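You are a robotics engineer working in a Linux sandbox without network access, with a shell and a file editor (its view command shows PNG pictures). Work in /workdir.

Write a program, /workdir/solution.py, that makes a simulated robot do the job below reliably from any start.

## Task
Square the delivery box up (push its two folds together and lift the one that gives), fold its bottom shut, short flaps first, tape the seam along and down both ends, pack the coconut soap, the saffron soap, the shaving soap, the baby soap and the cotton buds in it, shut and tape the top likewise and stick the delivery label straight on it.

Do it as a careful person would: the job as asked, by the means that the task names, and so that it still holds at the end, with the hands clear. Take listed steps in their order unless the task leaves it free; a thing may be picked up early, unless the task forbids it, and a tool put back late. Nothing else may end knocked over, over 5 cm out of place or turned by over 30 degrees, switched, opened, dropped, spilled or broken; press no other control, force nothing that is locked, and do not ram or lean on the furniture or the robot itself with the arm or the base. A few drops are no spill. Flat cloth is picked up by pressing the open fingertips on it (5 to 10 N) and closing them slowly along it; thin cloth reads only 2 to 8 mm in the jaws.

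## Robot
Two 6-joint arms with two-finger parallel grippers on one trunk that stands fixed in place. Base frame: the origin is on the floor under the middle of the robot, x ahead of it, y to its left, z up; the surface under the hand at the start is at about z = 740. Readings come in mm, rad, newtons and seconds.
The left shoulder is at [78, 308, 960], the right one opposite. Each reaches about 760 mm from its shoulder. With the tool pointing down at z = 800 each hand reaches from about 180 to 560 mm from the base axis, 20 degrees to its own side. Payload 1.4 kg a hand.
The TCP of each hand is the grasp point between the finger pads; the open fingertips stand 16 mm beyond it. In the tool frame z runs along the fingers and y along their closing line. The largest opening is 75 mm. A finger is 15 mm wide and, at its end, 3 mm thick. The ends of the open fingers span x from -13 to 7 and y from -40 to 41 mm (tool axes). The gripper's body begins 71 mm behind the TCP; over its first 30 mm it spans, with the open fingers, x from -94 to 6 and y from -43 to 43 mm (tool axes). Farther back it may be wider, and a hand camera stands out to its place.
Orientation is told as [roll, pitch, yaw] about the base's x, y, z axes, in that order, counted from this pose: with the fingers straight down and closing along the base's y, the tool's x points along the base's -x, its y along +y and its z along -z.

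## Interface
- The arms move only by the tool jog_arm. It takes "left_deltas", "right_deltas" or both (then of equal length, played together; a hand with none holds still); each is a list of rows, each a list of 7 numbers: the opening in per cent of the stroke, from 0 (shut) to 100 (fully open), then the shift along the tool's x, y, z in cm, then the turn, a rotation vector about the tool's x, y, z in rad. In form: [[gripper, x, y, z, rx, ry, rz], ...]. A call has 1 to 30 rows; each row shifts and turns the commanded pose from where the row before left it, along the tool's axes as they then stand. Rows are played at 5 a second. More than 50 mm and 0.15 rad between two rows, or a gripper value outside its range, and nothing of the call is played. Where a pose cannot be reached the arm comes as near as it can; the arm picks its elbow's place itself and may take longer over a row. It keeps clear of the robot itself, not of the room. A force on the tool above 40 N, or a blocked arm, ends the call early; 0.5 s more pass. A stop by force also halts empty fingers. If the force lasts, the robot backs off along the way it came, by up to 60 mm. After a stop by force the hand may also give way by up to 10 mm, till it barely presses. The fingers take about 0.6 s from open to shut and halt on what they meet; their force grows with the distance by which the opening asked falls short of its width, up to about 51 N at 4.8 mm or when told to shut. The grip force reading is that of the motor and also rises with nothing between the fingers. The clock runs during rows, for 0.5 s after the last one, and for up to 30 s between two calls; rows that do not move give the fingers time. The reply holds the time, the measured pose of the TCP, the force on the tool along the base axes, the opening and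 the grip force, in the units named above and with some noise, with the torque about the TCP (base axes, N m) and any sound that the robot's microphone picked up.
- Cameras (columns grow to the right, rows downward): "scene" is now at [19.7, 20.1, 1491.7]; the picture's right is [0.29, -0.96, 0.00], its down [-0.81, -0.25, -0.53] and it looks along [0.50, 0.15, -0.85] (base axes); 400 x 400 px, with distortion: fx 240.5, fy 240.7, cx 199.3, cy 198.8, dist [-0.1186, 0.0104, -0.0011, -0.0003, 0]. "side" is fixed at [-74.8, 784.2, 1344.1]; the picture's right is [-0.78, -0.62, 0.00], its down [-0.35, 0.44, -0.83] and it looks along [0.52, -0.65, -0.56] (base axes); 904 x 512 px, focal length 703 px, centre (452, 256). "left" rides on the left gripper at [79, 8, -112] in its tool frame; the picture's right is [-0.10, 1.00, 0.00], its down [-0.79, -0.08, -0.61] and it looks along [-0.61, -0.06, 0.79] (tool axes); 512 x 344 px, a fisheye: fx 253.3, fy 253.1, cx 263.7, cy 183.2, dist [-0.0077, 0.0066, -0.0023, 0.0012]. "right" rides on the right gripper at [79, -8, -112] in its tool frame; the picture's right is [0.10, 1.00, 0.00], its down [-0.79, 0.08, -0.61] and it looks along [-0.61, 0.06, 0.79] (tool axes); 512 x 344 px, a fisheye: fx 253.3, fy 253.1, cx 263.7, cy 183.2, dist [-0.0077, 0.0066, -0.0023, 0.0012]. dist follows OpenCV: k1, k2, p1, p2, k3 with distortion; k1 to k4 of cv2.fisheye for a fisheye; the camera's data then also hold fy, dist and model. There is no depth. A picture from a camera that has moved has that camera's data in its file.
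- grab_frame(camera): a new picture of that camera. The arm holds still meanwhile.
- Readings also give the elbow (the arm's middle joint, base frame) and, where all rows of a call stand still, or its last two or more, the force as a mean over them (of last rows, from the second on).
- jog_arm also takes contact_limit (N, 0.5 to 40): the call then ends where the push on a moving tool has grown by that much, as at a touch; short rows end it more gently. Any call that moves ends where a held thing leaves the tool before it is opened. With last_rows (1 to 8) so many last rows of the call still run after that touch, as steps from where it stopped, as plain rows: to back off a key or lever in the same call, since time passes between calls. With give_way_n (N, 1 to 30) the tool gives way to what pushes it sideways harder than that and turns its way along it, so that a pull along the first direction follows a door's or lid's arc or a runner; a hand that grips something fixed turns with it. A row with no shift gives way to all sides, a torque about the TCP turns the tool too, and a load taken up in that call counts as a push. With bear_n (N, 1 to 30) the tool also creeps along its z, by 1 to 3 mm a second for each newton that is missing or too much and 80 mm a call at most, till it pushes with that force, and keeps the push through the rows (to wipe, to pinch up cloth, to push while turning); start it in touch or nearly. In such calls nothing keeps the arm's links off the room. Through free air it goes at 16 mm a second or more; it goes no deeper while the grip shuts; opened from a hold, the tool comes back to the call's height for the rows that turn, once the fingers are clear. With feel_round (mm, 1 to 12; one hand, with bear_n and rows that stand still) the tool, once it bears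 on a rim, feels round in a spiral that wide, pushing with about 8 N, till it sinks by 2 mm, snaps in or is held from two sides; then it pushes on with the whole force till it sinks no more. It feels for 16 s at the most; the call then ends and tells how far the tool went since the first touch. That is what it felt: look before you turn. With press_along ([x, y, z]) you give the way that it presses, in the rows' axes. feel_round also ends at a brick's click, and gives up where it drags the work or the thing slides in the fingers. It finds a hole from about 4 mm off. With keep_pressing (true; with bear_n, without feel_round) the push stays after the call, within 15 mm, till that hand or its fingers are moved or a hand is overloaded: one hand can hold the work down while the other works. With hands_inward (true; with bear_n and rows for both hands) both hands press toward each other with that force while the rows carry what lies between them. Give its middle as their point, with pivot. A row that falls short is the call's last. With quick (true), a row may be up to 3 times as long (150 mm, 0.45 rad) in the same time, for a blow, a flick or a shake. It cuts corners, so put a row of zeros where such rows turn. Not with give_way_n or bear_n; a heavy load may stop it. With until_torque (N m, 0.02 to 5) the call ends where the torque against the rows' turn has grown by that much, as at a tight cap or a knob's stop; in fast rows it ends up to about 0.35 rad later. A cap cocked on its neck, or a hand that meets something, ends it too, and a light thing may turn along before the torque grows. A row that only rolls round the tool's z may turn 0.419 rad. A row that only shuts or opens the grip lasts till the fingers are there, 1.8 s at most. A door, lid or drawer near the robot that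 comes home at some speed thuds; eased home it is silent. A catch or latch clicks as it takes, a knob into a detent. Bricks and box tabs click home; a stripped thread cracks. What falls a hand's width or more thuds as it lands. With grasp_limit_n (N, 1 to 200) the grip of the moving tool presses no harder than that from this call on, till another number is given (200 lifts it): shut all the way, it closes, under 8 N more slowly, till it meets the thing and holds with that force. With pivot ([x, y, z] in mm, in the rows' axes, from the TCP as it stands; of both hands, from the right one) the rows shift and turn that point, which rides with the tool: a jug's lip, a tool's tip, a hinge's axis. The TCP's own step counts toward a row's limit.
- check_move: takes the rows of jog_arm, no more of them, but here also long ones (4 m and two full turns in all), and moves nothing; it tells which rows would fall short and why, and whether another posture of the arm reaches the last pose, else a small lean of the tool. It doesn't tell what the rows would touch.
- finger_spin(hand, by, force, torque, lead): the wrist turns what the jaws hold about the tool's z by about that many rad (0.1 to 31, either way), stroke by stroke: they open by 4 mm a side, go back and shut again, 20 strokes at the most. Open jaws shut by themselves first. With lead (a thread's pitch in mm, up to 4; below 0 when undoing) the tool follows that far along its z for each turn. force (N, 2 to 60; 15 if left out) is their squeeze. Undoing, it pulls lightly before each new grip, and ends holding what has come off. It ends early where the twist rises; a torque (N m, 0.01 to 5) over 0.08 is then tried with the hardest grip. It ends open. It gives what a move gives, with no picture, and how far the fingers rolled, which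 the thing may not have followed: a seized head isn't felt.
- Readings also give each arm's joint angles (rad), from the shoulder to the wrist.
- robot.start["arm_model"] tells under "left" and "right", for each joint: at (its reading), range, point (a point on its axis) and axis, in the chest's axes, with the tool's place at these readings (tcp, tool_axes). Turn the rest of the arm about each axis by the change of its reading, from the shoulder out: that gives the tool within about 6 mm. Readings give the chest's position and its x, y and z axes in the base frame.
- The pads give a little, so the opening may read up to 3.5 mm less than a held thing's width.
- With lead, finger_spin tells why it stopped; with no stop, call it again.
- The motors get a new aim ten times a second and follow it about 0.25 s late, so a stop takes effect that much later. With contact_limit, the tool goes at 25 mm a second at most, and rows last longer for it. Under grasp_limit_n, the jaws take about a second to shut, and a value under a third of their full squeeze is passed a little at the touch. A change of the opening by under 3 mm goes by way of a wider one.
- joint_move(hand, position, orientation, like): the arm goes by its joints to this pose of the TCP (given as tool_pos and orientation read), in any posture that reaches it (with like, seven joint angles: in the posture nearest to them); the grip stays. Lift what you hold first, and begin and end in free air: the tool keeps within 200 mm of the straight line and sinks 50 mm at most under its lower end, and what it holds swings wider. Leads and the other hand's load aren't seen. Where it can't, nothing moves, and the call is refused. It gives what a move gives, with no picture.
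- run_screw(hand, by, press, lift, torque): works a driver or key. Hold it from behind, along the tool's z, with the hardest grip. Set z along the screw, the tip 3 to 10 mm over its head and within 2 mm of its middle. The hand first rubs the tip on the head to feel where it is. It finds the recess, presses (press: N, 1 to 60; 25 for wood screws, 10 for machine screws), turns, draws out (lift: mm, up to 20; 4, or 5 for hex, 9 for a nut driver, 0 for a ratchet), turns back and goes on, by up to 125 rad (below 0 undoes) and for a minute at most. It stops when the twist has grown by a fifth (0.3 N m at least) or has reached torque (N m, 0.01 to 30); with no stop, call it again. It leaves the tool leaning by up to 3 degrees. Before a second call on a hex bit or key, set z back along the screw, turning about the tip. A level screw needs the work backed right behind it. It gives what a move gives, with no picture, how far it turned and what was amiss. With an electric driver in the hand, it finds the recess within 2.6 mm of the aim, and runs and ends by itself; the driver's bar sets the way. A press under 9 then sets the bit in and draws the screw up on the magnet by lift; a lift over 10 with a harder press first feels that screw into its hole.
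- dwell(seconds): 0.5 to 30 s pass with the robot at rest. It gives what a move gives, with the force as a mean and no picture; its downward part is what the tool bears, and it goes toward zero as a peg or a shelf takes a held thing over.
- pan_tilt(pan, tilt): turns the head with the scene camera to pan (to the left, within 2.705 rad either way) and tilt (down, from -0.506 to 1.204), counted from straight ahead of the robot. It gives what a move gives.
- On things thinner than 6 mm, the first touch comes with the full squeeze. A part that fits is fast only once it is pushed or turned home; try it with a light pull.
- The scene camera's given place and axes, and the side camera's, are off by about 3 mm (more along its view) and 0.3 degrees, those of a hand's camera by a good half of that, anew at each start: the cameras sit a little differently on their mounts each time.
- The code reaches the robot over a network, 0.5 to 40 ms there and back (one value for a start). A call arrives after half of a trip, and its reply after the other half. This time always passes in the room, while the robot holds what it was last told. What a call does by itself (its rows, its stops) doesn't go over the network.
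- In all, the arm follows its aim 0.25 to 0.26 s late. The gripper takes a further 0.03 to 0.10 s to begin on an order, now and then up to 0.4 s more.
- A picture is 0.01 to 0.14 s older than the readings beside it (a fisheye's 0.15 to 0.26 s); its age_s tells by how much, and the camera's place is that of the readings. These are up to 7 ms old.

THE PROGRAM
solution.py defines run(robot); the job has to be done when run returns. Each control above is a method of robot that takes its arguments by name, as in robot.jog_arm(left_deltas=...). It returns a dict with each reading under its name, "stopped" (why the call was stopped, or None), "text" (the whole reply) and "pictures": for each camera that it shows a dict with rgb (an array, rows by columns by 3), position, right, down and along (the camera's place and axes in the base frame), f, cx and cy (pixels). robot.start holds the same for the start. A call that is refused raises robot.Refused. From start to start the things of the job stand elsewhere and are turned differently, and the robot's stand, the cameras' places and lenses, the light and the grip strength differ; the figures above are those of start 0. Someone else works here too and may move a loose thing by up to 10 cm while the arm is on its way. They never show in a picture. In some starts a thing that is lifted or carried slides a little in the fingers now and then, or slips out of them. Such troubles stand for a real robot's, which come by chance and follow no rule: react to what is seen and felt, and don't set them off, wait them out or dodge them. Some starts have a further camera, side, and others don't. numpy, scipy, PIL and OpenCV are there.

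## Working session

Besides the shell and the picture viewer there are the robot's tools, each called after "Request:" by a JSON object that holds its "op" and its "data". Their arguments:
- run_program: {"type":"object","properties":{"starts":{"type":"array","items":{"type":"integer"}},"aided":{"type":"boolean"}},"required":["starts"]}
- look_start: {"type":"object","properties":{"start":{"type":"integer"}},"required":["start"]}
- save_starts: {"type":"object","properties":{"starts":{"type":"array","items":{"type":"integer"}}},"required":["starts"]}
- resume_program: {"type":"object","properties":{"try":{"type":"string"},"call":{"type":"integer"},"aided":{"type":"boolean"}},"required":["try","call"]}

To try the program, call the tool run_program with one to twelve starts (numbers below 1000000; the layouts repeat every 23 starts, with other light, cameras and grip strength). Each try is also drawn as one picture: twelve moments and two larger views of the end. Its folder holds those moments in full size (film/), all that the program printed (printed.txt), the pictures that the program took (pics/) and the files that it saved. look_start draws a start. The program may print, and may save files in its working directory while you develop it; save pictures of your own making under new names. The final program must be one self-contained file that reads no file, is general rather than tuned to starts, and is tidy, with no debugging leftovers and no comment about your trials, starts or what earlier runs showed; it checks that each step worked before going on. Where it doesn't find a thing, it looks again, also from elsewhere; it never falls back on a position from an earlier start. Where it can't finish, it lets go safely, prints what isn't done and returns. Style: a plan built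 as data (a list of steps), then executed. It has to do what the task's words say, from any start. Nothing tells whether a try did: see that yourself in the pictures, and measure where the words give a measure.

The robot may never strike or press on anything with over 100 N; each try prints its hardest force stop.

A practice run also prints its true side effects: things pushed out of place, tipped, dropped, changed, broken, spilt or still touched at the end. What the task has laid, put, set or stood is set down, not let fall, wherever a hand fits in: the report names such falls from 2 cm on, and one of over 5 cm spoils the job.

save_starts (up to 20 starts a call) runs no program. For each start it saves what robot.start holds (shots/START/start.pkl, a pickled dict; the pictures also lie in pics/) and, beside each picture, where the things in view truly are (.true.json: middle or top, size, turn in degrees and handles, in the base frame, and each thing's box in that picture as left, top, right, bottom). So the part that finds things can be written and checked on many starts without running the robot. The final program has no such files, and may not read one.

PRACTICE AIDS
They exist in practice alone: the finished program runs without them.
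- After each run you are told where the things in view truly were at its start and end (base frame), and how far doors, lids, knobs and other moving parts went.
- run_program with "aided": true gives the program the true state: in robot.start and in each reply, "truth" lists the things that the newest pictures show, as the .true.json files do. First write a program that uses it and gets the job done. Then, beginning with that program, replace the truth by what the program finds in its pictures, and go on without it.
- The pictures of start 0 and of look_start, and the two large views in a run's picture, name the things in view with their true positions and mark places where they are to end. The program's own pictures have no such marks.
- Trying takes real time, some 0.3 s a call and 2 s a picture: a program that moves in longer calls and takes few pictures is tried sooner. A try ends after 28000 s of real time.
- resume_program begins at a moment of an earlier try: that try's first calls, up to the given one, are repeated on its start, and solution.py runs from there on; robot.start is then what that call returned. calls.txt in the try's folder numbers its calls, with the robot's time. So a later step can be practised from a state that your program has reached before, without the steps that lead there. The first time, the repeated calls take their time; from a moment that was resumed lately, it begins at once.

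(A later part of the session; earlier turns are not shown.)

```bash
cd /workdir; ls; wc -l src/*; cat dev/go.sh; cat dev/sum.sh
```

```text
dev
pics
runs
shots
solution.py
src
start0
view
      0 src/__pycache__
    240 src/a_geom.py
    118 src/b_model.py
     72 src/c_body.py
    375 src/d_rig.py
    215 src/e_sight.py
    138 src/f_things.py
    268 src/g_job.py
    368 src/h_box.py
    363 src/i_goods.py
    255 src/j_tape.py
    133 src/k_label.py
    247 src/l_plan.py
   2792 total
#!/bin/bash
# usage: go.sh 'drive args'
cat > /workdir/solution.py <<EOF
import sys; sys.path.insert(0,'/workdir/dev')
sys.modules.pop('drv',None)
from drv import *
def run(robot): drive(robot,$1)
EOF
#!/bin/bash
# sum.sh RUN : troubles of each start
for d in /workdir/runs/$1_start*; do echo "== $(basename $d)"; awk '/^STEP/{s=$2; last=$0} /TROUBLE|FAILED|  ! /{ if($0!~/heard: snap/) print "s" s $0} END{print last}' $d/log.txt | cut -c1-${2:-190} | head -${3:-12}; donewc: src/__pycache__: Is a directory
```

```bash
cd /workdir; cat src/i_goods.py
```

```text
from h_box import *

# ----------------------------------------------------------------------------------------------
# Picking things up and setting them down
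# ----------------------------------------------------------------------------------------------

# Where each packet goes in the box (x, y, yaw, lean about its length), and how it is held (shift, tilt):
# the hand fits in only with its camera toward an end wall and tilted up.
SLOTS = {
    "coconut soap": (50, 31, 0, 7, 3, 2),
    "saffron soap": (50, -31, 0, -8, 4, 4),
    "shaving soap": (-45, -31, 180, 13, -5, 16),
    "baby soap": (52, 0, 0, 0, 8, 8),
    "cotton buds": (-50, 28, 180, -6, 4, 4),
}
BOX_FLOOR = 2 * CARD
PARTING = pose((61, 0, 29), aimed(math.pi, -7 * DEG)) @ pose(-TIP)
HOLD_DOUBT = vec(0.004, 0, 0.004, 0, 0.3, 0)


def size_of(job, name):
    return 2 * job.kinds[name].seen[0][1]


def carried_balls(job, name, grasp):
    """Balls in the tool frame that stand for a held thing; grasp is the tool's pose in the thing's frame."""
    solid = placed(inv(grasp), job.kinds[name].solid)
    points = np.unique(lattice([(T, np.maximum(half - 10, 0)) for T, half in solid], 32).round(), axis=0)
    return np.c_[points, np.full(len(points), min(13, 3 + min(half.min() for _, half in solid)))]


def hold(job, hand, name, grasp, weight, centre):
    job.arms[hand].carry(weight, apply(inv(grasp), centre), carried_balls(job, name, grasp))
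    job.held[hand] = name, grasp
    job.things.pop(name, None)
    job.places.pop(name, None)


def look_anew(job, name):
    """Finds a thing that is not where it was; a packet may have tipped over."""
    job.things.pop(name, None)
    job.places.pop(name, None)
    views, kinds = job.watch_box(), None
    job.travel(**PARKED)
    if name in GOODS:
        colour, (length, width, height) = GOODS[name]
        kinds = [packet(colour, size) for size in ((length, width, height), (length, height, width), (height, width, length))]
    job.locate(name, job.look("scene") + views[1:], kinds)


def still_there(job, hand, name):
    """Looks at a thing from close by, corrects its place, and tells whether it has stayed near that."""
    expected = job.places.pop(name)
    seen, score = job.kinds[name].refine(job.look(hand), expected, job.blocks([name]), (12, 6, 3))
    job.note("close look", name, score, apart(seen, expected))
    if score > 0.38:
        job.put(name, seen)
    return name in job.places and max(vec(*apart(seen, expected)) / (8, 9 * DEG)) < 1


def reach_for(job, name, choose):
    """Brings the open fingers round a thing, watching it on the way; returns the hand and the rest of the choice."""
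    for _ in range(5):
        if name not in job.places:
            look_anew(job, name)
        hand, approach, gap, *rest = choose()
        start = job.above(hand, job.places[name] @ approach, 85)
        job.make_way(hand, [start, job.places[name] @ approach])
        job.open_to(**{hand: STROKE})
        job.travel(**{hand: start})
        for distance in (36, 0):
            if not still_there(job, hand, name):
                break
            job.open_to(**{hand: gap})
            job.arrive(**{hand: job.above(hand, job.places[name] @ approach, distance)})
        else:
            if still_there(job, hand, name):
                return hand, *rest
        job.follow(**{hand: start})
    raise Trouble(f"the {name} is not to be found twice in one place")


def set_down(job, hand, T, gap, rise=45):
    """Lowers the held thing to the pose T unless it meets something, lets go of it and draws the hand up."""
    arm, (name, grasp) = job.arms[hand], job.held[hand]
    job.arrive(**{hand: job.above(hand, T @ grasp, 60, Z)})
    for height in (36, 18, 5, 3):
        job.feel(8, GENTLE, **{hand: job.above(hand, T @ grasp, height, Z)})
        job.note("|", -arm.shortfall())
        if arm.gap < 10:
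            raise Trouble(f"the {name} slipped out of the fingers")
        if arm.shortfall()[2] < -9:
            job.follow(**{hand: job.above(hand, T @ grasp, 60, Z)})
            raise Trouble(f"the {name} met something on its way down")
    arm.carry()
    job.follow(3, **{hand: Aim(T @ grasp, -Z, trim=arm.aim.trim)})
    job.grip(**{hand: gap})
    del job.held[hand]
    job.put(name, flat_pose(*T[:2, 3], heading(T[:3, 0])))
    job.follow(**{hand: job.above(hand, arm.aim.pose, rise, Z)})


def packet_grasp(size, shift, tilt, depth=14.0):
    return pose((shift, 0, size[2] - depth), aimed(math.pi, -tilt * DEG)) @ pose(-TIP)


def packet_approach(size, grasp, about, lean):
    """The grasp from either end, and leaning about the packet's length; the packet comes round as the jaws shut."""
    return pose(R=rot(Z, math.pi * (about > 0))) @ turn_about(grasp[:3, 3] - 8 * Z, X, lean * DEG) @ grasp


def ease_of_picking(job, hand, name, T, floor=-np.inf):
    gap = min(STROKE, size_of(job, name)[1] + 16)
    return job.ease(hand, [T, T @ pose((0, 0, -45))], job.blocks([name]), gap, floor=floor)


def best_approach(job, hand, name, place, grasp):
    options = [(packet_approach(size_of(job, name), grasp, about, lean), abs(lean))
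               for lean in (0, -9, 9, -18, 18) for about in (0, 1)]
    best = -np.inf, None
    for approach, lean in options:
        ease = min(8, ease_of_picking(job, hand, name, place @ approach, best[0])) - lean / 6
        best = max(best, (ease, approach), key=merit)
        if ease == 8:
            break
    return best


def lift_packet(job, hand, name, grasp):
    size, arm = size_of(job, name), job.arms[hand]
    job.grip(**{hand: 0})
    if not -6 < arm.gap - size[1] < 14:
        del job.places[name]
        raise Trouble(f"the fingers missed the {name}")
    hold(job, hand, name, grasp, 0.8, Z * size[2] / 2)
    job.follow(**{hand: job.above(hand, arm.aim.pose, 65, Z)})


def move_packet(job, name):
    """Sets a packet down out of the way, where it is easy to take for packing."""
    def choose():
        size, options = size_of(job, name), []

        def grasps(values):
            grasp = packet_grasp(size, values[3], values[2], min(size[2] - 14, 20 + 0.25 * abs(values[1])))
            return packet_approach(size, grasp, *values[:2]), grasp

        def score(values, floor):
            ease = ease_of_picking(job, hand, name, job.places[name] @ grasps(values)[0], floor)
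            return min(10, 3 * ease) - np.abs(values[1:]) @ (0.1, 0.04, 0.1)

        for hand in SIDE:
            ease, values = best_choice(score, (-1, -42, -50, -12), (1, 42, 20, 12), [(-1, 0, 0, 0), (1, 0, 0, 0)], 300, 9.5)
            if ease > -4:
                worth, spot = parking_spot(job, hand, name, grasps(values)[1])
                options.append((ease + worth, hand, grasps(values)[0], min(STROKE, size[1] + 18 + abs(values[1]) / 2),
                                grasps(values)[1], spot))
                job.note("move", name, hand, ease, values, worth, spot)
        options = [option for option in options if option[-1] is not None]
        if not options:
            raise Trouble(f"the {name} cannot be moved to a free place")
        return max(options, key=merit)[1:]

    hand, grasp, spot = reach_for(job, name, choose)
    lift_packet(job, hand, name, grasp)
    put_aside(job, hand, spot)


def put_aside(job, hand, spot):
    name, grasp = job.held[hand]
    if spot is None:
        raise Trouble(f"the bench has no free place for the {name}")
    job.travel(**{hand: job.above(hand, spot @ grasp, 65, Z)})
    see_hanging(job, hand, job.look(hand))
    set_down(job, hand, spot, min(STROKE, size_of(job, name)[1] + 16))


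def parking_spot(job, hand, name, grasp):
    size, blocks = size_of(job, name), job.blocks([name, "table"])
    low = (TABLE + 12) * Z
    places = np.c_[job.random.uniform((180, -420, -math.pi), (680, 640, math.pi), (9000, 3))]
    rim = lattice([(HERE, size * (0.5, 0.5, 0))], 25)[::2]
    points = rim @ turns(Z, places[:, 2]).transpose(0, 2, 1) + (places * (1, 1, 0))[:, None] + low
    slack = np.min([job.clutter(points) - 14, block_distance(blocks, points) - 20, job.ground.inside(points) - 15,
                    block_distance(blocks, points + 50 * Z) - 20, job.spare(points) - 6, job.ground.litter(points) - 4],
                   axis=(0, 2))
    best = -np.inf, None
    for index in np.flatnonzero(slack > 0)[:500]:
        spot = flat_pose(*places[index])
        worth = -abs(slack[index] - 8) / 15 - apart(spot, job.places.get(name, job.arms[hand].reading))[0] / 150
        if worth + 8 > best[0]:
            ease = min(8, ease_of_picking(job, hand, name, spot @ grasp, 3))
            if ease > 3 and worth + ease > best[0]:
                for_box = packet_grasp(size, *SLOTS[name][4:])
                ease = min(ease, max(-20, best_approach(job, hand, name, spot, for_box)[0]))
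                best = max(best, (worth + ease, spot), key=merit)
    return best


# ----------------------------------------------------------------------------------------------
# Packing
# ----------------------------------------------------------------------------------------------

def packing_frame(job):
    """A level frame on the middle of the box's floor."""
    F = job.box.frame(heading(job.stations["packing"][:3, 0]))
    return shifted(F, Z * (TABLE + BOX_FLOOR - F[2, 3]))


def in_slot(F, size, slot):
    """The packet's pose in the slot, and the grasp for it."""
    x, y, yaw, lean, shift, tilt = slot
    T = flat_pose(x, y, yaw * DEG, size[1] / 2 * abs(math.sin(lean * DEG))) @ pose(R=rot(X, lean * DEG))
    return F @ T, packet_grasp(size, shift, tilt)


def way_out(job, T):
    """Poses that take the left hand from T straight up out of the box."""
    return [job.eased("left", shifted(T, rise * Z)) for rise in (60, 85, 125, 180)]


def ease_of_slot(job, name, slot, floor=-np.inf):
    F, size = packing_frame(job), size_of(job, name)
    T, grasp = in_slot(F, size, slot)
    blocks = job.box.blocks + [part for other in job.packed for part in job.things[other]]
    body = lattice(placed(shifted(T, 12 * Z), job.kinds[name].solid), 20)
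    to_walls = vec(LENGTH, WIDTH) / 2 - np.abs(apply(inv(F), body)[:, :2])
    worst = min(block_distance(blocks, body).min(), to_walls.min())
    if worst <= floor:
        return worst
    poses = [shifted(T, rise * Z) @ grasp for rise in (0, 14, 60, 85)]
    return min(worst, 2 + job.ease("left", poses, blocks, size[1] + 4, floor=floor))


def note_packed(job, name):
    job.kinds[name] = packet(GOODS[name][0], size_of(job, name), BOX_FLOOR)
    job.packed[name] = inv(job.box.pose) @ job.places.pop(name)


def look_into_box(job):
    job.open_to(left=STROKE)
    job.travel(left=way_out(job, packing_frame(job) @ PARTING)[-1])
    see_packed(job, job.look("scene", *SIDE))


def widen_gap(job, name):
    """Where two packets flank the slot closely, opens the jaws between them, which pushes them to the walls."""
    F = packing_frame(job)
    spots = {other: apply(inv(F), corners(job.things[other])) for other in job.packed}
    flanks = sorted((spot[:, 1].mean(), other) for other, spot in spots.items() if abs(spot[:, 0].mean() - SLOTS[name][0]) < 30)
    if len(flanks) != 2:
        return
    low, high = spots[flanks[0][1]][:, 1].max(), spots[flanks[1][1]][:, 1].min()
    job.note("gap", low, high)
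    if not 8 < high - low < size_of(job, name)[1] + 24:
        return
    T = F @ pose(Y * (low + high) / 2) @ PARTING
    job.open_to(left=0)
    job.travel(left=way_out(job, T)[-1])
    job.follow(left=way_out(job, T)[::-1])
    job.arrive(left=shifted(T, 30 * Z))
    job.feel(most=GENTLE, left=shifted(T, 8 * Z))
    if job.arms["left"].shortfall()[2] > -8:
        T = F @ PARTING
        job.arrive(left=T)
        for gap in range(8, 57, 8):
            job.grip(left=gap)
        job.grip(left=20)
        for y, other in flanks:
            shift = math.copysign(35 + size_of(job, other)[1] / 2, y) - y
            job.packed[other] = inv(job.box.pose) @ shifted(job.box.pose @ job.packed[other], shift * F[:3, 1])
    job.follow(15, left=way_out(job, T))
    look_into_box(job)


def pack(job, name):
    """Sets a packet into its slot, or as near to that as the packets before it allow."""
    def score(slot, floor):
        ease = ease_of_slot(job, name, slot, floor)
        return min(6, ease, 5 * ease) - np.abs(slot - SLOTS[name]).sum() / 12

    def choose():
        for _ in range(3):
            size = size_of(job, name)
            ease, slot = best_choice(score, (-75, -55, -30, -18, 16 - size[0] / 2, 0), (75, 55, 210, 18, size[0] / 2 - 16, 32),
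                                     [SLOTS[name], *SLOTS.values()], 500, 5)
            picking, approach = best_approach(job, "left", name, job.places[name], packet_grasp(size, *slot[4:]))
            job.note("slot", ease, picking, slot)
            if ease_of_slot(job, name, slot) < -3:
                raise Trouble(f"the box has no room for the {name}")
            if picking > 0:
                return "left", approach, min(STROKE, size[1] + 20), slot
            move_packet(job, name)
        raise Trouble(f"the {name} cannot be held so that it goes into the box")

    if name not in job.places and name not in job.packed:
        look_anew(job, name)
    if name in job.places and (np.abs((inv(job.box.pose) @ job.places[name])[:2, 3]) < vec(LENGTH, WIDTH) / 2).all():
        note_packed(job, name)
    bring_box(job, job.stations["packing"])
    if job.failures:
        look_into_box(job)
    if name in job.packed:
        return
    widen_gap(job, name)
    slot = reach_for(job, name, choose)[1]
    size = size_of(job, name)
    T, grasp = in_slot(packing_frame(job), size, slot)
    lift_packet(job, "left", name, grasp)
    job.travel(left=way_out(job, T @ grasp)[-1])
    views = job.look("scene", *SIDE)
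    job.see_box(views, rigid=True)
    T, grasp = in_slot(packing_frame(job), size, slot)[0], see_hanging(job, "left", views[1:])
    job.follow(left=way_out(job, T @ grasp)[::-1])
    set_down(job, "left", T, size[1] + 8, 22)
    note_packed(job, name)
    job.follow(15, left=way_out(job, T @ grasp))
    job.grip(left=STROKE)
    see_packed(job, job.look("scene", *SIDE))


def see_packed(job, views):
    """Finds how the packets now stand in the box."""
    job.see_box(views, rigid=True)
    for name, T in job.packed.items():
        seen, score = job.kinds[name].refine(views, job.box.pose @ T, job.blocks([name]), (9, 5, 3))
        job.note("packed", name, score, apart(seen, job.box.pose @ T), inv(job.box.frame(1.2)) @ seen)
        if score > 0.4:
            job.packed[name] = inv(job.box.pose) @ seen
    job.put_box(job.box)


def see_hold(job, hand, views):
    """Finds how the held thing has slid and turned between the pads, and returns the grasp as it now is."""
    name, grasp = job.held[hand]
    kind, tool = job.kinds[name], job.arms[hand].tool()
    seats = [view.pose for view in views]

    def slid(values):
        return pose(values[:3], rot(values[3:6], 1)) @ inv(grasp)

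    def shape(values):
        return placed(tool @ slid(values), kind.seen)

    def cameras(values):
        return [T if view.camera == hand else shifted(T, values[6:]) for view, T in zip(views, seats)]

    seeds = [vec(x, 0, z, 0, turn * DEG, 0) for turn in range(-21, 22, 7) for x in (-7, 0, 7) for z in (-7, 0, 7)]
    start = max(seeds, key=lambda seed: contrast(views, shape(seed), kind.colour)[0] - np.abs(seed) @ HOLD_DOUBT)
    values, share = settle(views, shape, np.r_[start, 0, 0, 0], vec(3, 0.5, 3, 0.02, 0.08, 0.02, 1, 1, 1), kind.colour,
                           (), (12, 6, 3), cameras)
    job.note("hold", name, share, values[:3], values[3:6] / DEG, values[6:])
    if share > 0.4:
        job.held[hand] = name, inv(slid(values))
    return job.held[hand][1]


def see_hanging(job, hand, views):
    """Shifts the planned grasp so that the held packet's foot comes down where it should, however it has slid."""
    name, grasp = job.held[hand]
    hanging = corners(placed(grasp @ inv(see_hold(job, hand, views)), job.kinds[name].solid))
    job.held[hand] = name, shifted(grasp, -vec(*hanging.mean(0)[:2], hanging[:, 2].min()))
    return job.held[hand][1]
```

```bash
cd /workdir; cat src/g_job.py src/k_label.py
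```

```text
from f_things import *

# ----------------------------------------------------------------------------------------------
# Keeping track of the scene
# ----------------------------------------------------------------------------------------------

PARKED = {hand: pose((230, 520 * s, 1030), aimed(0.9 * s, 0.5)) for hand, s in SIDE.items()}
HEAD_TURNS = ((0.25, 1.05), (0.0, 0.95), (0.55, 0.95), (-0.35, 0.95))
CORNERS = np.array([(a, b, c) for a in (-1, 1) for b in (-1, 1) for c in (-1, 1)], float)
SURE = 0.55


def corners(blocks):
    return np.vstack([apply(T, CORNERS * half) for T, half in blocks])


class Box:
    """The delivery box: its middle's pose, the angle in its folds, and how far each flap is folded."""

    def __init__(self, T, corner, flaps=None):
        self.corner, self.flaps = corner, flaps or dict.fromkeys(FLAPS, 0.0)
        self.parts = carton(T, corner, self.flaps)
        lift = Z * (TABLE - corners(self.parts.values())[:, 2].min())
        self.pose = shifted(T, lift)
        self.parts = {name: (shifted(middle, lift), half) for name, (middle, half) in self.parts.items()}
        self.blocks = list(self.parts.values())
        self.upper_end = round(T[2, 2])

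    def changed(self, motion=HERE, corner=None, flaps=()):
        return Box(motion @ self.pose, self.corner if corner is None else corner, {**self.flaps, **dict(flaps)})

    def frame(self, toward=0.0):
        """A level frame at the middle, its x along the seam (of a lying box, along its axis) and near that heading."""
        yaw = heading(self.pose[:3, 0 if self.upper_end else 2])
        return pose(self.pose[:3, 3], rot(Z, toward + wrap(yaw - toward, math.pi)))

    def flap_at(self, hinge):
        frames = wall_frames(self.corner)
        return max(WALLS, key=lambda wall: (self.pose @ frames[wall])[:3, 1] @ hinge[:3, 0]), self.upper_end


def viewpoint(hand, target, azimuth, elevation, distance, roll):
    """The tool pose whose camera shows the target above the fingers."""
    away = level(azimuth * DEG) * math.cos(elevation * DEG) + Z * math.sin(elevation * DEG)
    camera = pose(target + away * distance, tool_axes(-away, -Z) @ rot(Z, roll * DEG) @ rot(X, -16 * DEG))
    return camera @ inv(CAMERA_MOUNT[hand])


class Job(Rig):
    """The robot with what it knows of the scene."""

    def __init__(self, robot):
        super().__init__(robot)
        self.kinds, self.places, self.bench_colours = dict(KINDS), {}, {}
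        self.box = None
        self.stations, self.packed, self.held = {}, {}, {}
        self.spare_map = self.gun_home = None
        self.rips = self.failures = 0

    def call(self, control, **arguments):
        reply = super().call(control, **arguments)
        for line in reply["text"].splitlines():
            if line.startswith("heard"):
                self.rips = self.rips * ("snap" not in line) + line.split("snap")[-1].count("rip")
        return reply

    def spare(self, points):
        """How far the points lie outside the part of the bench that the work needs."""
        return on_floor(self.spare_map, points)

    def above(self, hand, T, distance, way=None):
        """A pose so far back along the fingers, or the given way, or as near to that as the arm reaches."""
        way = -T[:3, 2] if way is None else way
        inward = unit((arm_base(hand) - T[:3, 3]) * (1, 1, 0))
        poses = [shifted(T, distance * (way + pull * inward)) for pull in (0, 0.15, -0.15, 0.3, -0.3, 0.5)]
        return max(poses, key=lambda T: min(0.04, self.arms[hand].posture_for(T)[1]))

    def eased(self, hand, T):
        """The pose, with the fingers swung away from the shoulder as far as the wrist needs it."""
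        across = unit(np.cross(T[:3, 3] - arm_base(hand), Z))
        poses = [turn_about(T[:3, 3], across, swing * DEG) @ T for swing in range(0, 31, 3)]
        return max(poses, key=lambda T: min(0.1, self.arms[hand].posture_for(T)[1]))

    def look(self, *cameras):
        if set(cameras) & set(SIDE):
            self.wait(0.8)
        views = []
        for camera in cameras:
            picture = self.call("grab_frame", camera=camera)["pictures"][camera]
            views.append(Sight(picture, self, camera, self.bench_colours.get(camera)))
            self.bench_colours.setdefault(camera, views[-1].bench)
        return views

    def put(self, name, T):
        self.places[name], self.things[name] = T, placed(T, self.kinds[name].solid)

    def put_box(self, box):
        self.box, self.things["box"] = box, box.blocks
        for name, T in self.packed.items():
            self.things[name] = placed(box.pose @ T, self.kinds[name].solid)

    def beside(self, hand):
        other = self.other(hand)
        return other.body(other.posture())

    def make_way(self, hand, poses):
        """Parks the other arm if it stands near where the hand is going."""
        arm = self.arms[hand]
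        (centres, radii), (others, sizes) = arm.body(np.array([arm.posture_for(T)[0] for T in poses])), self.beside(hand)
        if (cdist(centres.reshape(-1, 3), others[0]) - np.tile(radii, len(poses))[:, None] - sizes).min() < 40:
            self.travel(**{self.other(hand).hand: PARKED[self.other(hand).hand]})

    def view_of(self, hand, target, azimuths, elevations, distances):
        """A comfortable pose from which the hand's camera has a free view of the target."""
        blocks, beside = self.blocks(), self.beside(hand)

        def score(values, floor):
            T = viewpoint(hand, target, *values)
            return min(30, self.ease(hand, [T], blocks, STROKE, beside, floor)) - abs(values[3]) / 30

        low, high = np.transpose([azimuths, elevations, distances, (-110, 110)])
        ease, values = best_choice(score, low, high, [(low + high) / 2], tries=250, enough=28)
        if ease < 5:
            raise Trouble(f"the {hand} camera has no place to look from")
        return viewpoint(hand, target, *values)

    def stand_back(self, *hands):
        """Draws the hands back to either side of the box, their cameras toward it."""
        target = self.box.pose[:3, 3] + Z * 10
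        self.travel(**{hand: self.view_of(hand, target, sorted(SIDE[hand] * vec(65, 135)), (32, 56), (370, 450))
                       for hand in hands})

    def watch_box(self, *hands):
        self.stand_back(*hands or SIDE)
        return self.look("scene", *hands or SIDE)

    def see_box(self, views=None, loose=(), rigid=False):
        """Brings the box's pose, its corner and the loose flaps up to date; returns how far it was off."""
        views, box, screens = views or self.watch_box(), self.box, self.blocks(["box"])

        def shaped(values):
            motion = pose((*values[:2], 0)) @ turn_about(box.pose[:3, 3], Z, values[2])
            return box.changed(motion, max(FLAT, values[3]), zip(loose, values[4:]))

        def shape(values):
            return shaped(values).blocks

        def fitted(values):
            values, share = settle(views, shape, values, spread, "card", screens, (9, 5, 3, 2))
            for index, flap in [*enumerate(loose, 4)] * 2:
                others = [part for name, part in shaped(values).parts.items() if name != flap]
                trials = [np.r_[values[:index], fold * DEG, values[index + 1:]] for fold in range(-9, 90, 3)]
                values = max(trials, key=lambda trial: rim_share(views, shaped(trial).parts[flap], others)
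                             - 0.12 * math.tanh(3 * abs(trial[index] - expected[index])))
            if loose:
                values, share = settle(views, shape, values, spread, "card", screens, (5, 2))
            return (share + contrast(views, shape(values), "card", screens)[0]) / 2, values

        expected = np.r_[0, 0, 0, box.corner, [box.flaps[flap] for flap in loose]]
        spread = np.r_[15, 15, 0.2, 1e-4 if rigid else 0.2, np.full(len(loose), 0.01)]
        score, values = fitted(expected)
        for within, yaws, skews in ((36, 12, 12), (132, 48, 36)):
            if score < 0.7:
                seeds = [np.r_[0, 0, yaw * DEG, box.corner + skew * DEG, expected[4:]] for yaw in range(-yaws, yaws + 1, 12)
                         for skew in ([0] if rigid else range(-skews, 13, 12))]
                found = fitted(search(views, shape, seeds, "card", screens, within, 12)[1])
                score, values = max((score, values), found, key=merit)
        self.note("box", score, values)
        if score < SURE:
            raise Trouble("the box does not look as it should")
        self.put_box(shaped(values))
        return np.linalg.norm(values[:3] * (1, 1, 100))

    def note(self, *words):
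        pass

    def free_bench(self, name):
        """Where on the bench a thing may be: beside the other known things, and not far from the box."""
        others = self.blocks([name, "table"])
        return ((self.ground.inside(FLOOR) > 0) & (block_distance(others, FLOOR + 25 * Z) > 0)
                & (np.abs(FLOOR[..., 1] - self.box.pose[1, 3]) < 560))

    def locate(self, name, views, kinds=None):
        """Finds a thing in the views; where they leave doubt, looks again from elsewhere."""
        screens, where = self.blocks([name]), self.free_bench(name)
        middle = self.box.pose[:3, 3] * (1, 1, 0) + Z * (TABLE + 25)
        spots = [middle + (x, y, 0) for y in (250, -230, 0) for x in (120, -80)]
        for attempt in range(2 * len(spots) + 1):
            results = [(*kind.find(views, screens, where), kind) for kind in kinds or [self.kinds[name]]]
            T, score, kind = max(results, key=lambda result: result[1])
            self.note(name, score, T)
            if score > SURE + 0.05 and len(nearest_views(views, apply(T, kind.patch), screens)) > 1:
                self.kinds[name] = kind
                return self.put(name, T)
            target = apply(T, kind.patch) if attempt % 2 == 0 and score > 0.3 else spots[attempt // 2 % len(spots)]
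            hand = "left" if target[1] > 0 else "right"
            bearing = heading(arm_base(hand) - target) / DEG
            try:
                self.travel(**{hand: self.view_of(hand, target, (bearing - 100, bearing + 100), (50, 88), (260, 400))})
                views = views + self.look(hand)
            except Trouble:
                continue
        raise Trouble(f"the {name} is nowhere to be seen")


def varied_views(job, hand, target, count):
    """Poses that show the target, as unlike in posture as can be."""
    arm, blocks, beside, pool = job.arms[hand], job.blocks(), job.beside(hand), []
    for _ in range(8000):
        T = viewpoint(hand, target, *job.random.uniform((0, 40, 290, -180), (360, 88, 420, 180)))
        if len(pool) < 25 * count and job.ease(hand, [T], blocks, STROKE, beside, 15) > 15 and T[2, 3] > TABLE + 130:
            pool.append(arm.posture_for(T)[0])
    if len(pool) < count:
        raise Trouble(f"the {hand} camera has no place to look from")
    pool = np.array(pool)
    chosen = [pool[np.abs(pool - pool.mean(0)).sum(1).argmin()]]
    while len(chosen) < count:
        chosen.append(pool[cdist(pool, chosen).min(1).argmax()])
    return [arm.pose_for(posture) for posture in sorted(chosen, key=lambda posture: posture[5])]


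def find_flat_box(job):
    for pan, tilt in HEAD_TURNS:
        job.call("pan_tilt", pan=pan, tilt=tilt)
        views = job.look("scene")
        T, score = KINDS["box"].find(views, count=3)
        if score > SURE:
            job.put_box(Box(T @ LYING, FLAT))
            return views
    raise Trouble("the flat box is nowhere to be seen")


def map_bench(job, views):
    job.ground = Ground(views)
    job.things["room"] = job.ground.beyond
    if "board" not in job.things:
        T, score = KINDS["board"].find(views[:1], job.box.blocks, job.free_bench("board"), 2)
        if score > SURE:
            job.put("board", T)
    known = job.blocks(["table", "trunk", "room"])
    job.ground.map_clutter(views, known)
    job.ground.map_litter(views[0], known)


def survey(job):
    """Finds the box, learns each arm's errors from views of it, and finds the other things."""
    job.travel(**PARKED)
    views = find_flat_box(job)
    map_bench(job, views)
    for hand, arm in job.arms.items():
        own = []
        for T in varied_views(job, hand, job.box.pose[:3, 3], 8):
            job.travel(**{hand: T})
            own += job.look(hand)
        job.travel(**{hand: PARKED[hand]})
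        if job.see_box(job.look("scene"), rigid=True) > 4:
            raise Trouble("the box moved while it was looked at")
        share = calibrate(arm, own, job.box.blocks)
        arm.aim = Aim(arm.tool())
        job.note(hand, share, arm.zeros / DEG)
        if share < SURE:
            raise Trouble(f"the {hand} camera's views do not agree")
        views += own
    map_bench(job, views)
    for name in ("feeder", "gun", *GOODS):
        job.locate(name, views)
    job.gun_home = job.places["gun"]
    map_bench(job, views)
from j_tape import *

# ----------------------------------------------------------------------------------------------
# The label
# ----------------------------------------------------------------------------------------------


def label_approach(job):
    """The hand, and its pose in the label's frame, that best takes the corner which overhangs the feeder."""
    L, options = job.places["feeder"] @ LABEL_ON_FEEDER, []
    blocks, feeder = job.blocks(["feeder", "box", *GOODS]), placed(job.places["feeder"], FEEDER)
    blocks += Box(job.stations["taping"], SQUARE, dict.fromkeys(FLAPS, SQUARE)).blocks
    for hand, s in SIDE.items():
        def approach(values):
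            R = aimed(-s * values[0] * DEG, values[1] * DEG, -s * math.copysign(SQUARE, values[2]))
            return pose((-39, 28 * s, 0), R) @ pose((0, 0, -4))

        def score(values, floor):
            T = L @ approach(values)
            ease = min(job.ease(hand, [T, T @ pose((0, 0, -40))], blocks, 20), 2 * job.ease(hand, [T], feeder, 0))
            return min(8, ease) - abs(values[0] - 70) / 15 - abs(values[1] - 45) / 10

        ease, values = best_choice(score, (40, 28, -1), (110, 65, 1), [(70, 45, 1), (70, 38, 1)], 200, 7.5)
        options.append((ease, hand, approach(values)))
        job.note("label", hand, ease, values)
    return max(options, key=merit)[1:]


def take_label(job):
    if job.held:
        return
    job.travel(**PARKED)
    kind, screens = job.kinds["feeder"], job.blocks(["feeder"])
    views = job.look("scene")
    seen, score = kind.refine(views, job.places["feeder"], screens)
    if score < SURE:
        job.locate("feeder", views)
    hand, approach = label_approach(job)
    arm, upper = job.arms[hand], np.sign(approach[2, 1])

    def jaws(gap):
        return job.places["feeder"] @ LABEL_ON_FEEDER @ approach @ pose((0, upper * gap / 2, 0))

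    aside = -25 * unit(jaws(0)[:3, 2] * (1, 1, 0))
    job.open_to(**{hand: STROKE})
    job.travel(**{hand: job.above(hand, jaws(0), 80)})
    seen, score = kind.refine(job.look(hand), job.places["feeder"], screens, (12, 6, 3))
    job.note("label seen", score, apart(seen, job.places["feeder"]))
    if score < SURE:
        raise Trouble("the label does not show on the feeder")
    job.put("feeder", seen)
    job.open_to(**{hand: 36})
    job.follow(**{hand: [shifted(jaws(36), aside + 25 * Z), shifted(jaws(36), aside)]})
    job.arrive(6, **{hand: jaws(36)})
    for gap in (20, 10, 0):
        job.open_to(**{hand: gap})
        job.follow(4, **{hand: jaws(gap)})
    job.follow(4, **{hand: shifted(jaws(0), 30 * Z)})
    job.follow(7, **{hand: shifted(jaws(0), 100 * Z)})
    job.note("label gap", arm.gap)
    normal = upper * approach[:3, 1]
    into_jaws = turn_about(approach[:3, 3] + 4 * approach[:3, 2], unit(np.cross(normal, Z)), math.acos(normal[2]))
    hold(job, hand, "label", into_jaws @ approach, 0, np.zeros(3))
    job.things["feeder"] = placed(seen, FEEDER)


def label_place(job):
    """The middle of the front top flap, with the label's length along the seam."""
    F = job.box.frame()
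    return F @ pose((0, -36 * np.sign(job.box.pose[:3, 1] @ F[:3, 1]), LID))


def stick_label(job):
    """Lays the label's free edge on the box, presses it on with the other hand and lets go of the rest."""
    take_label(job)
    hand = next(iter(job.held))
    helper, s = job.other(hand).hand, SIDE[hand]

    def laid(tilt, height=0.0):
        return shifted(label_place(job) @ turn_about(-29 * s * Y, X, s * tilt * DEG) @ job.held[hand][1], height * Z)

    def pressing(values, x, y, height=0.0, force=0.0):
        D = label_place(job)
        spot = apply(D, (x, s * y, height + 7 * math.sin(values[1] * DEG)))
        return tip_at(spot, D[:3, :3] @ aimed(s * values[0] * DEG, values[1] * DEG), -force * Z)

    job.make_way(hand, [laid(20, 35)])
    job.travel(**{hand: laid(20, 35)})
    target = label_place(job)[:3, 3] + 40 * Z
    job.travel(**{helper: job.view_of(helper, target, sorted(-s * vec(70, 150)), (40, 70), (220, 290))})
    views = job.look("scene", helper)
    job.see_box(views, rigid=True)
    grasp = see_hold(job, hand, views)
    if contrast(views, placed(job.arms[hand].tool() @ inv(grasp), LABEL), "white")[0] < 0.4:
        del job.held[hand]
        raise Trouble("the label is not between the fingers")
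    job.arms[hand].carry()
    blocks = job.blocks(["box"])
    tilt = max(range(10, 31, 2), key=lambda tilt: min(6, job.ease(hand, [laid(tilt)], blocks, 12)) - tilt / 10)
    beside = job.arms[hand].body(job.arms[hand].posture_for(laid(tilt))[0], 12)
    ease, values = best_choice(lambda values, floor: job.ease(helper, [pressing(values, 8, -18), pressing(values, 8, -18, 30)],
                                                              blocks, 45, beside, floor), (75, 10), (105, 50), tries=60, enough=25)
    job.note("label tilt", tilt, ease, values)
    job.open_to(**{helper: 45})
    job.arrive(**{hand: laid(tilt, 8)})
    job.travel(**{helper: pressing(values, 8, -18, 35)})
    job.arrive(3, 0.8, **{hand: laid(tilt, 3)})
    job.feel(3, **{hand: laid(tilt, -1)})
    job.follow(5, **{helper: [pressing(values, 8, -18), pressing(values, 8, -18, 0, 12)]})
    job.wait(1)
    free = shifted(laid(tilt), 5 * Z)
    away = -unit(free[:3, 2] * (1, 1, 0))
    job.open_to(**{hand: 12})
    job.follow(**{hand: free})
    del job.held[hand]
    job.follow(4, **{hand: shifted(free, 40 * away)})
    job.follow(**{hand: shifted(free, 60 * away + 50 * Z)})
    for x, y, last in ((-16, 18, (8, -18)), (16, 18, (-16, 18)), (-16, -10, (16, 18))):
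        job.follow(6, **{helper: [pressing(values, *last), pressing(values, *last, 18), pressing(values, x, y, 18),
                                  pressing(values, x, y), pressing(values, x, y, 0, 10)]})
    job.follow(**{helper: [pressing(values, x, y), pressing(values, x, y, 40)]})


def check_label(job):
    views = job.watch_box()
    job.see_box(views, rigid=True)
    D = label_place(job)
    kind = Kind("white", placed(pose((0, 0, D[2, 3] - TABLE)), LABEL), range(0, 180, 10))
    T, score = kind.find(views, where=block_distance(job.box.blocks, FLOOR + 5 * Z) < 10)
    skew = wrap(heading(T[:3, 0]) - heading(D[:3, 0]), math.pi) / DEG
    job.note("label", score, skew, (T - D)[:2, 3])
    if score < SURE or abs(skew) > 8:
        raise Trouble("the label does not show straight on the box")
```

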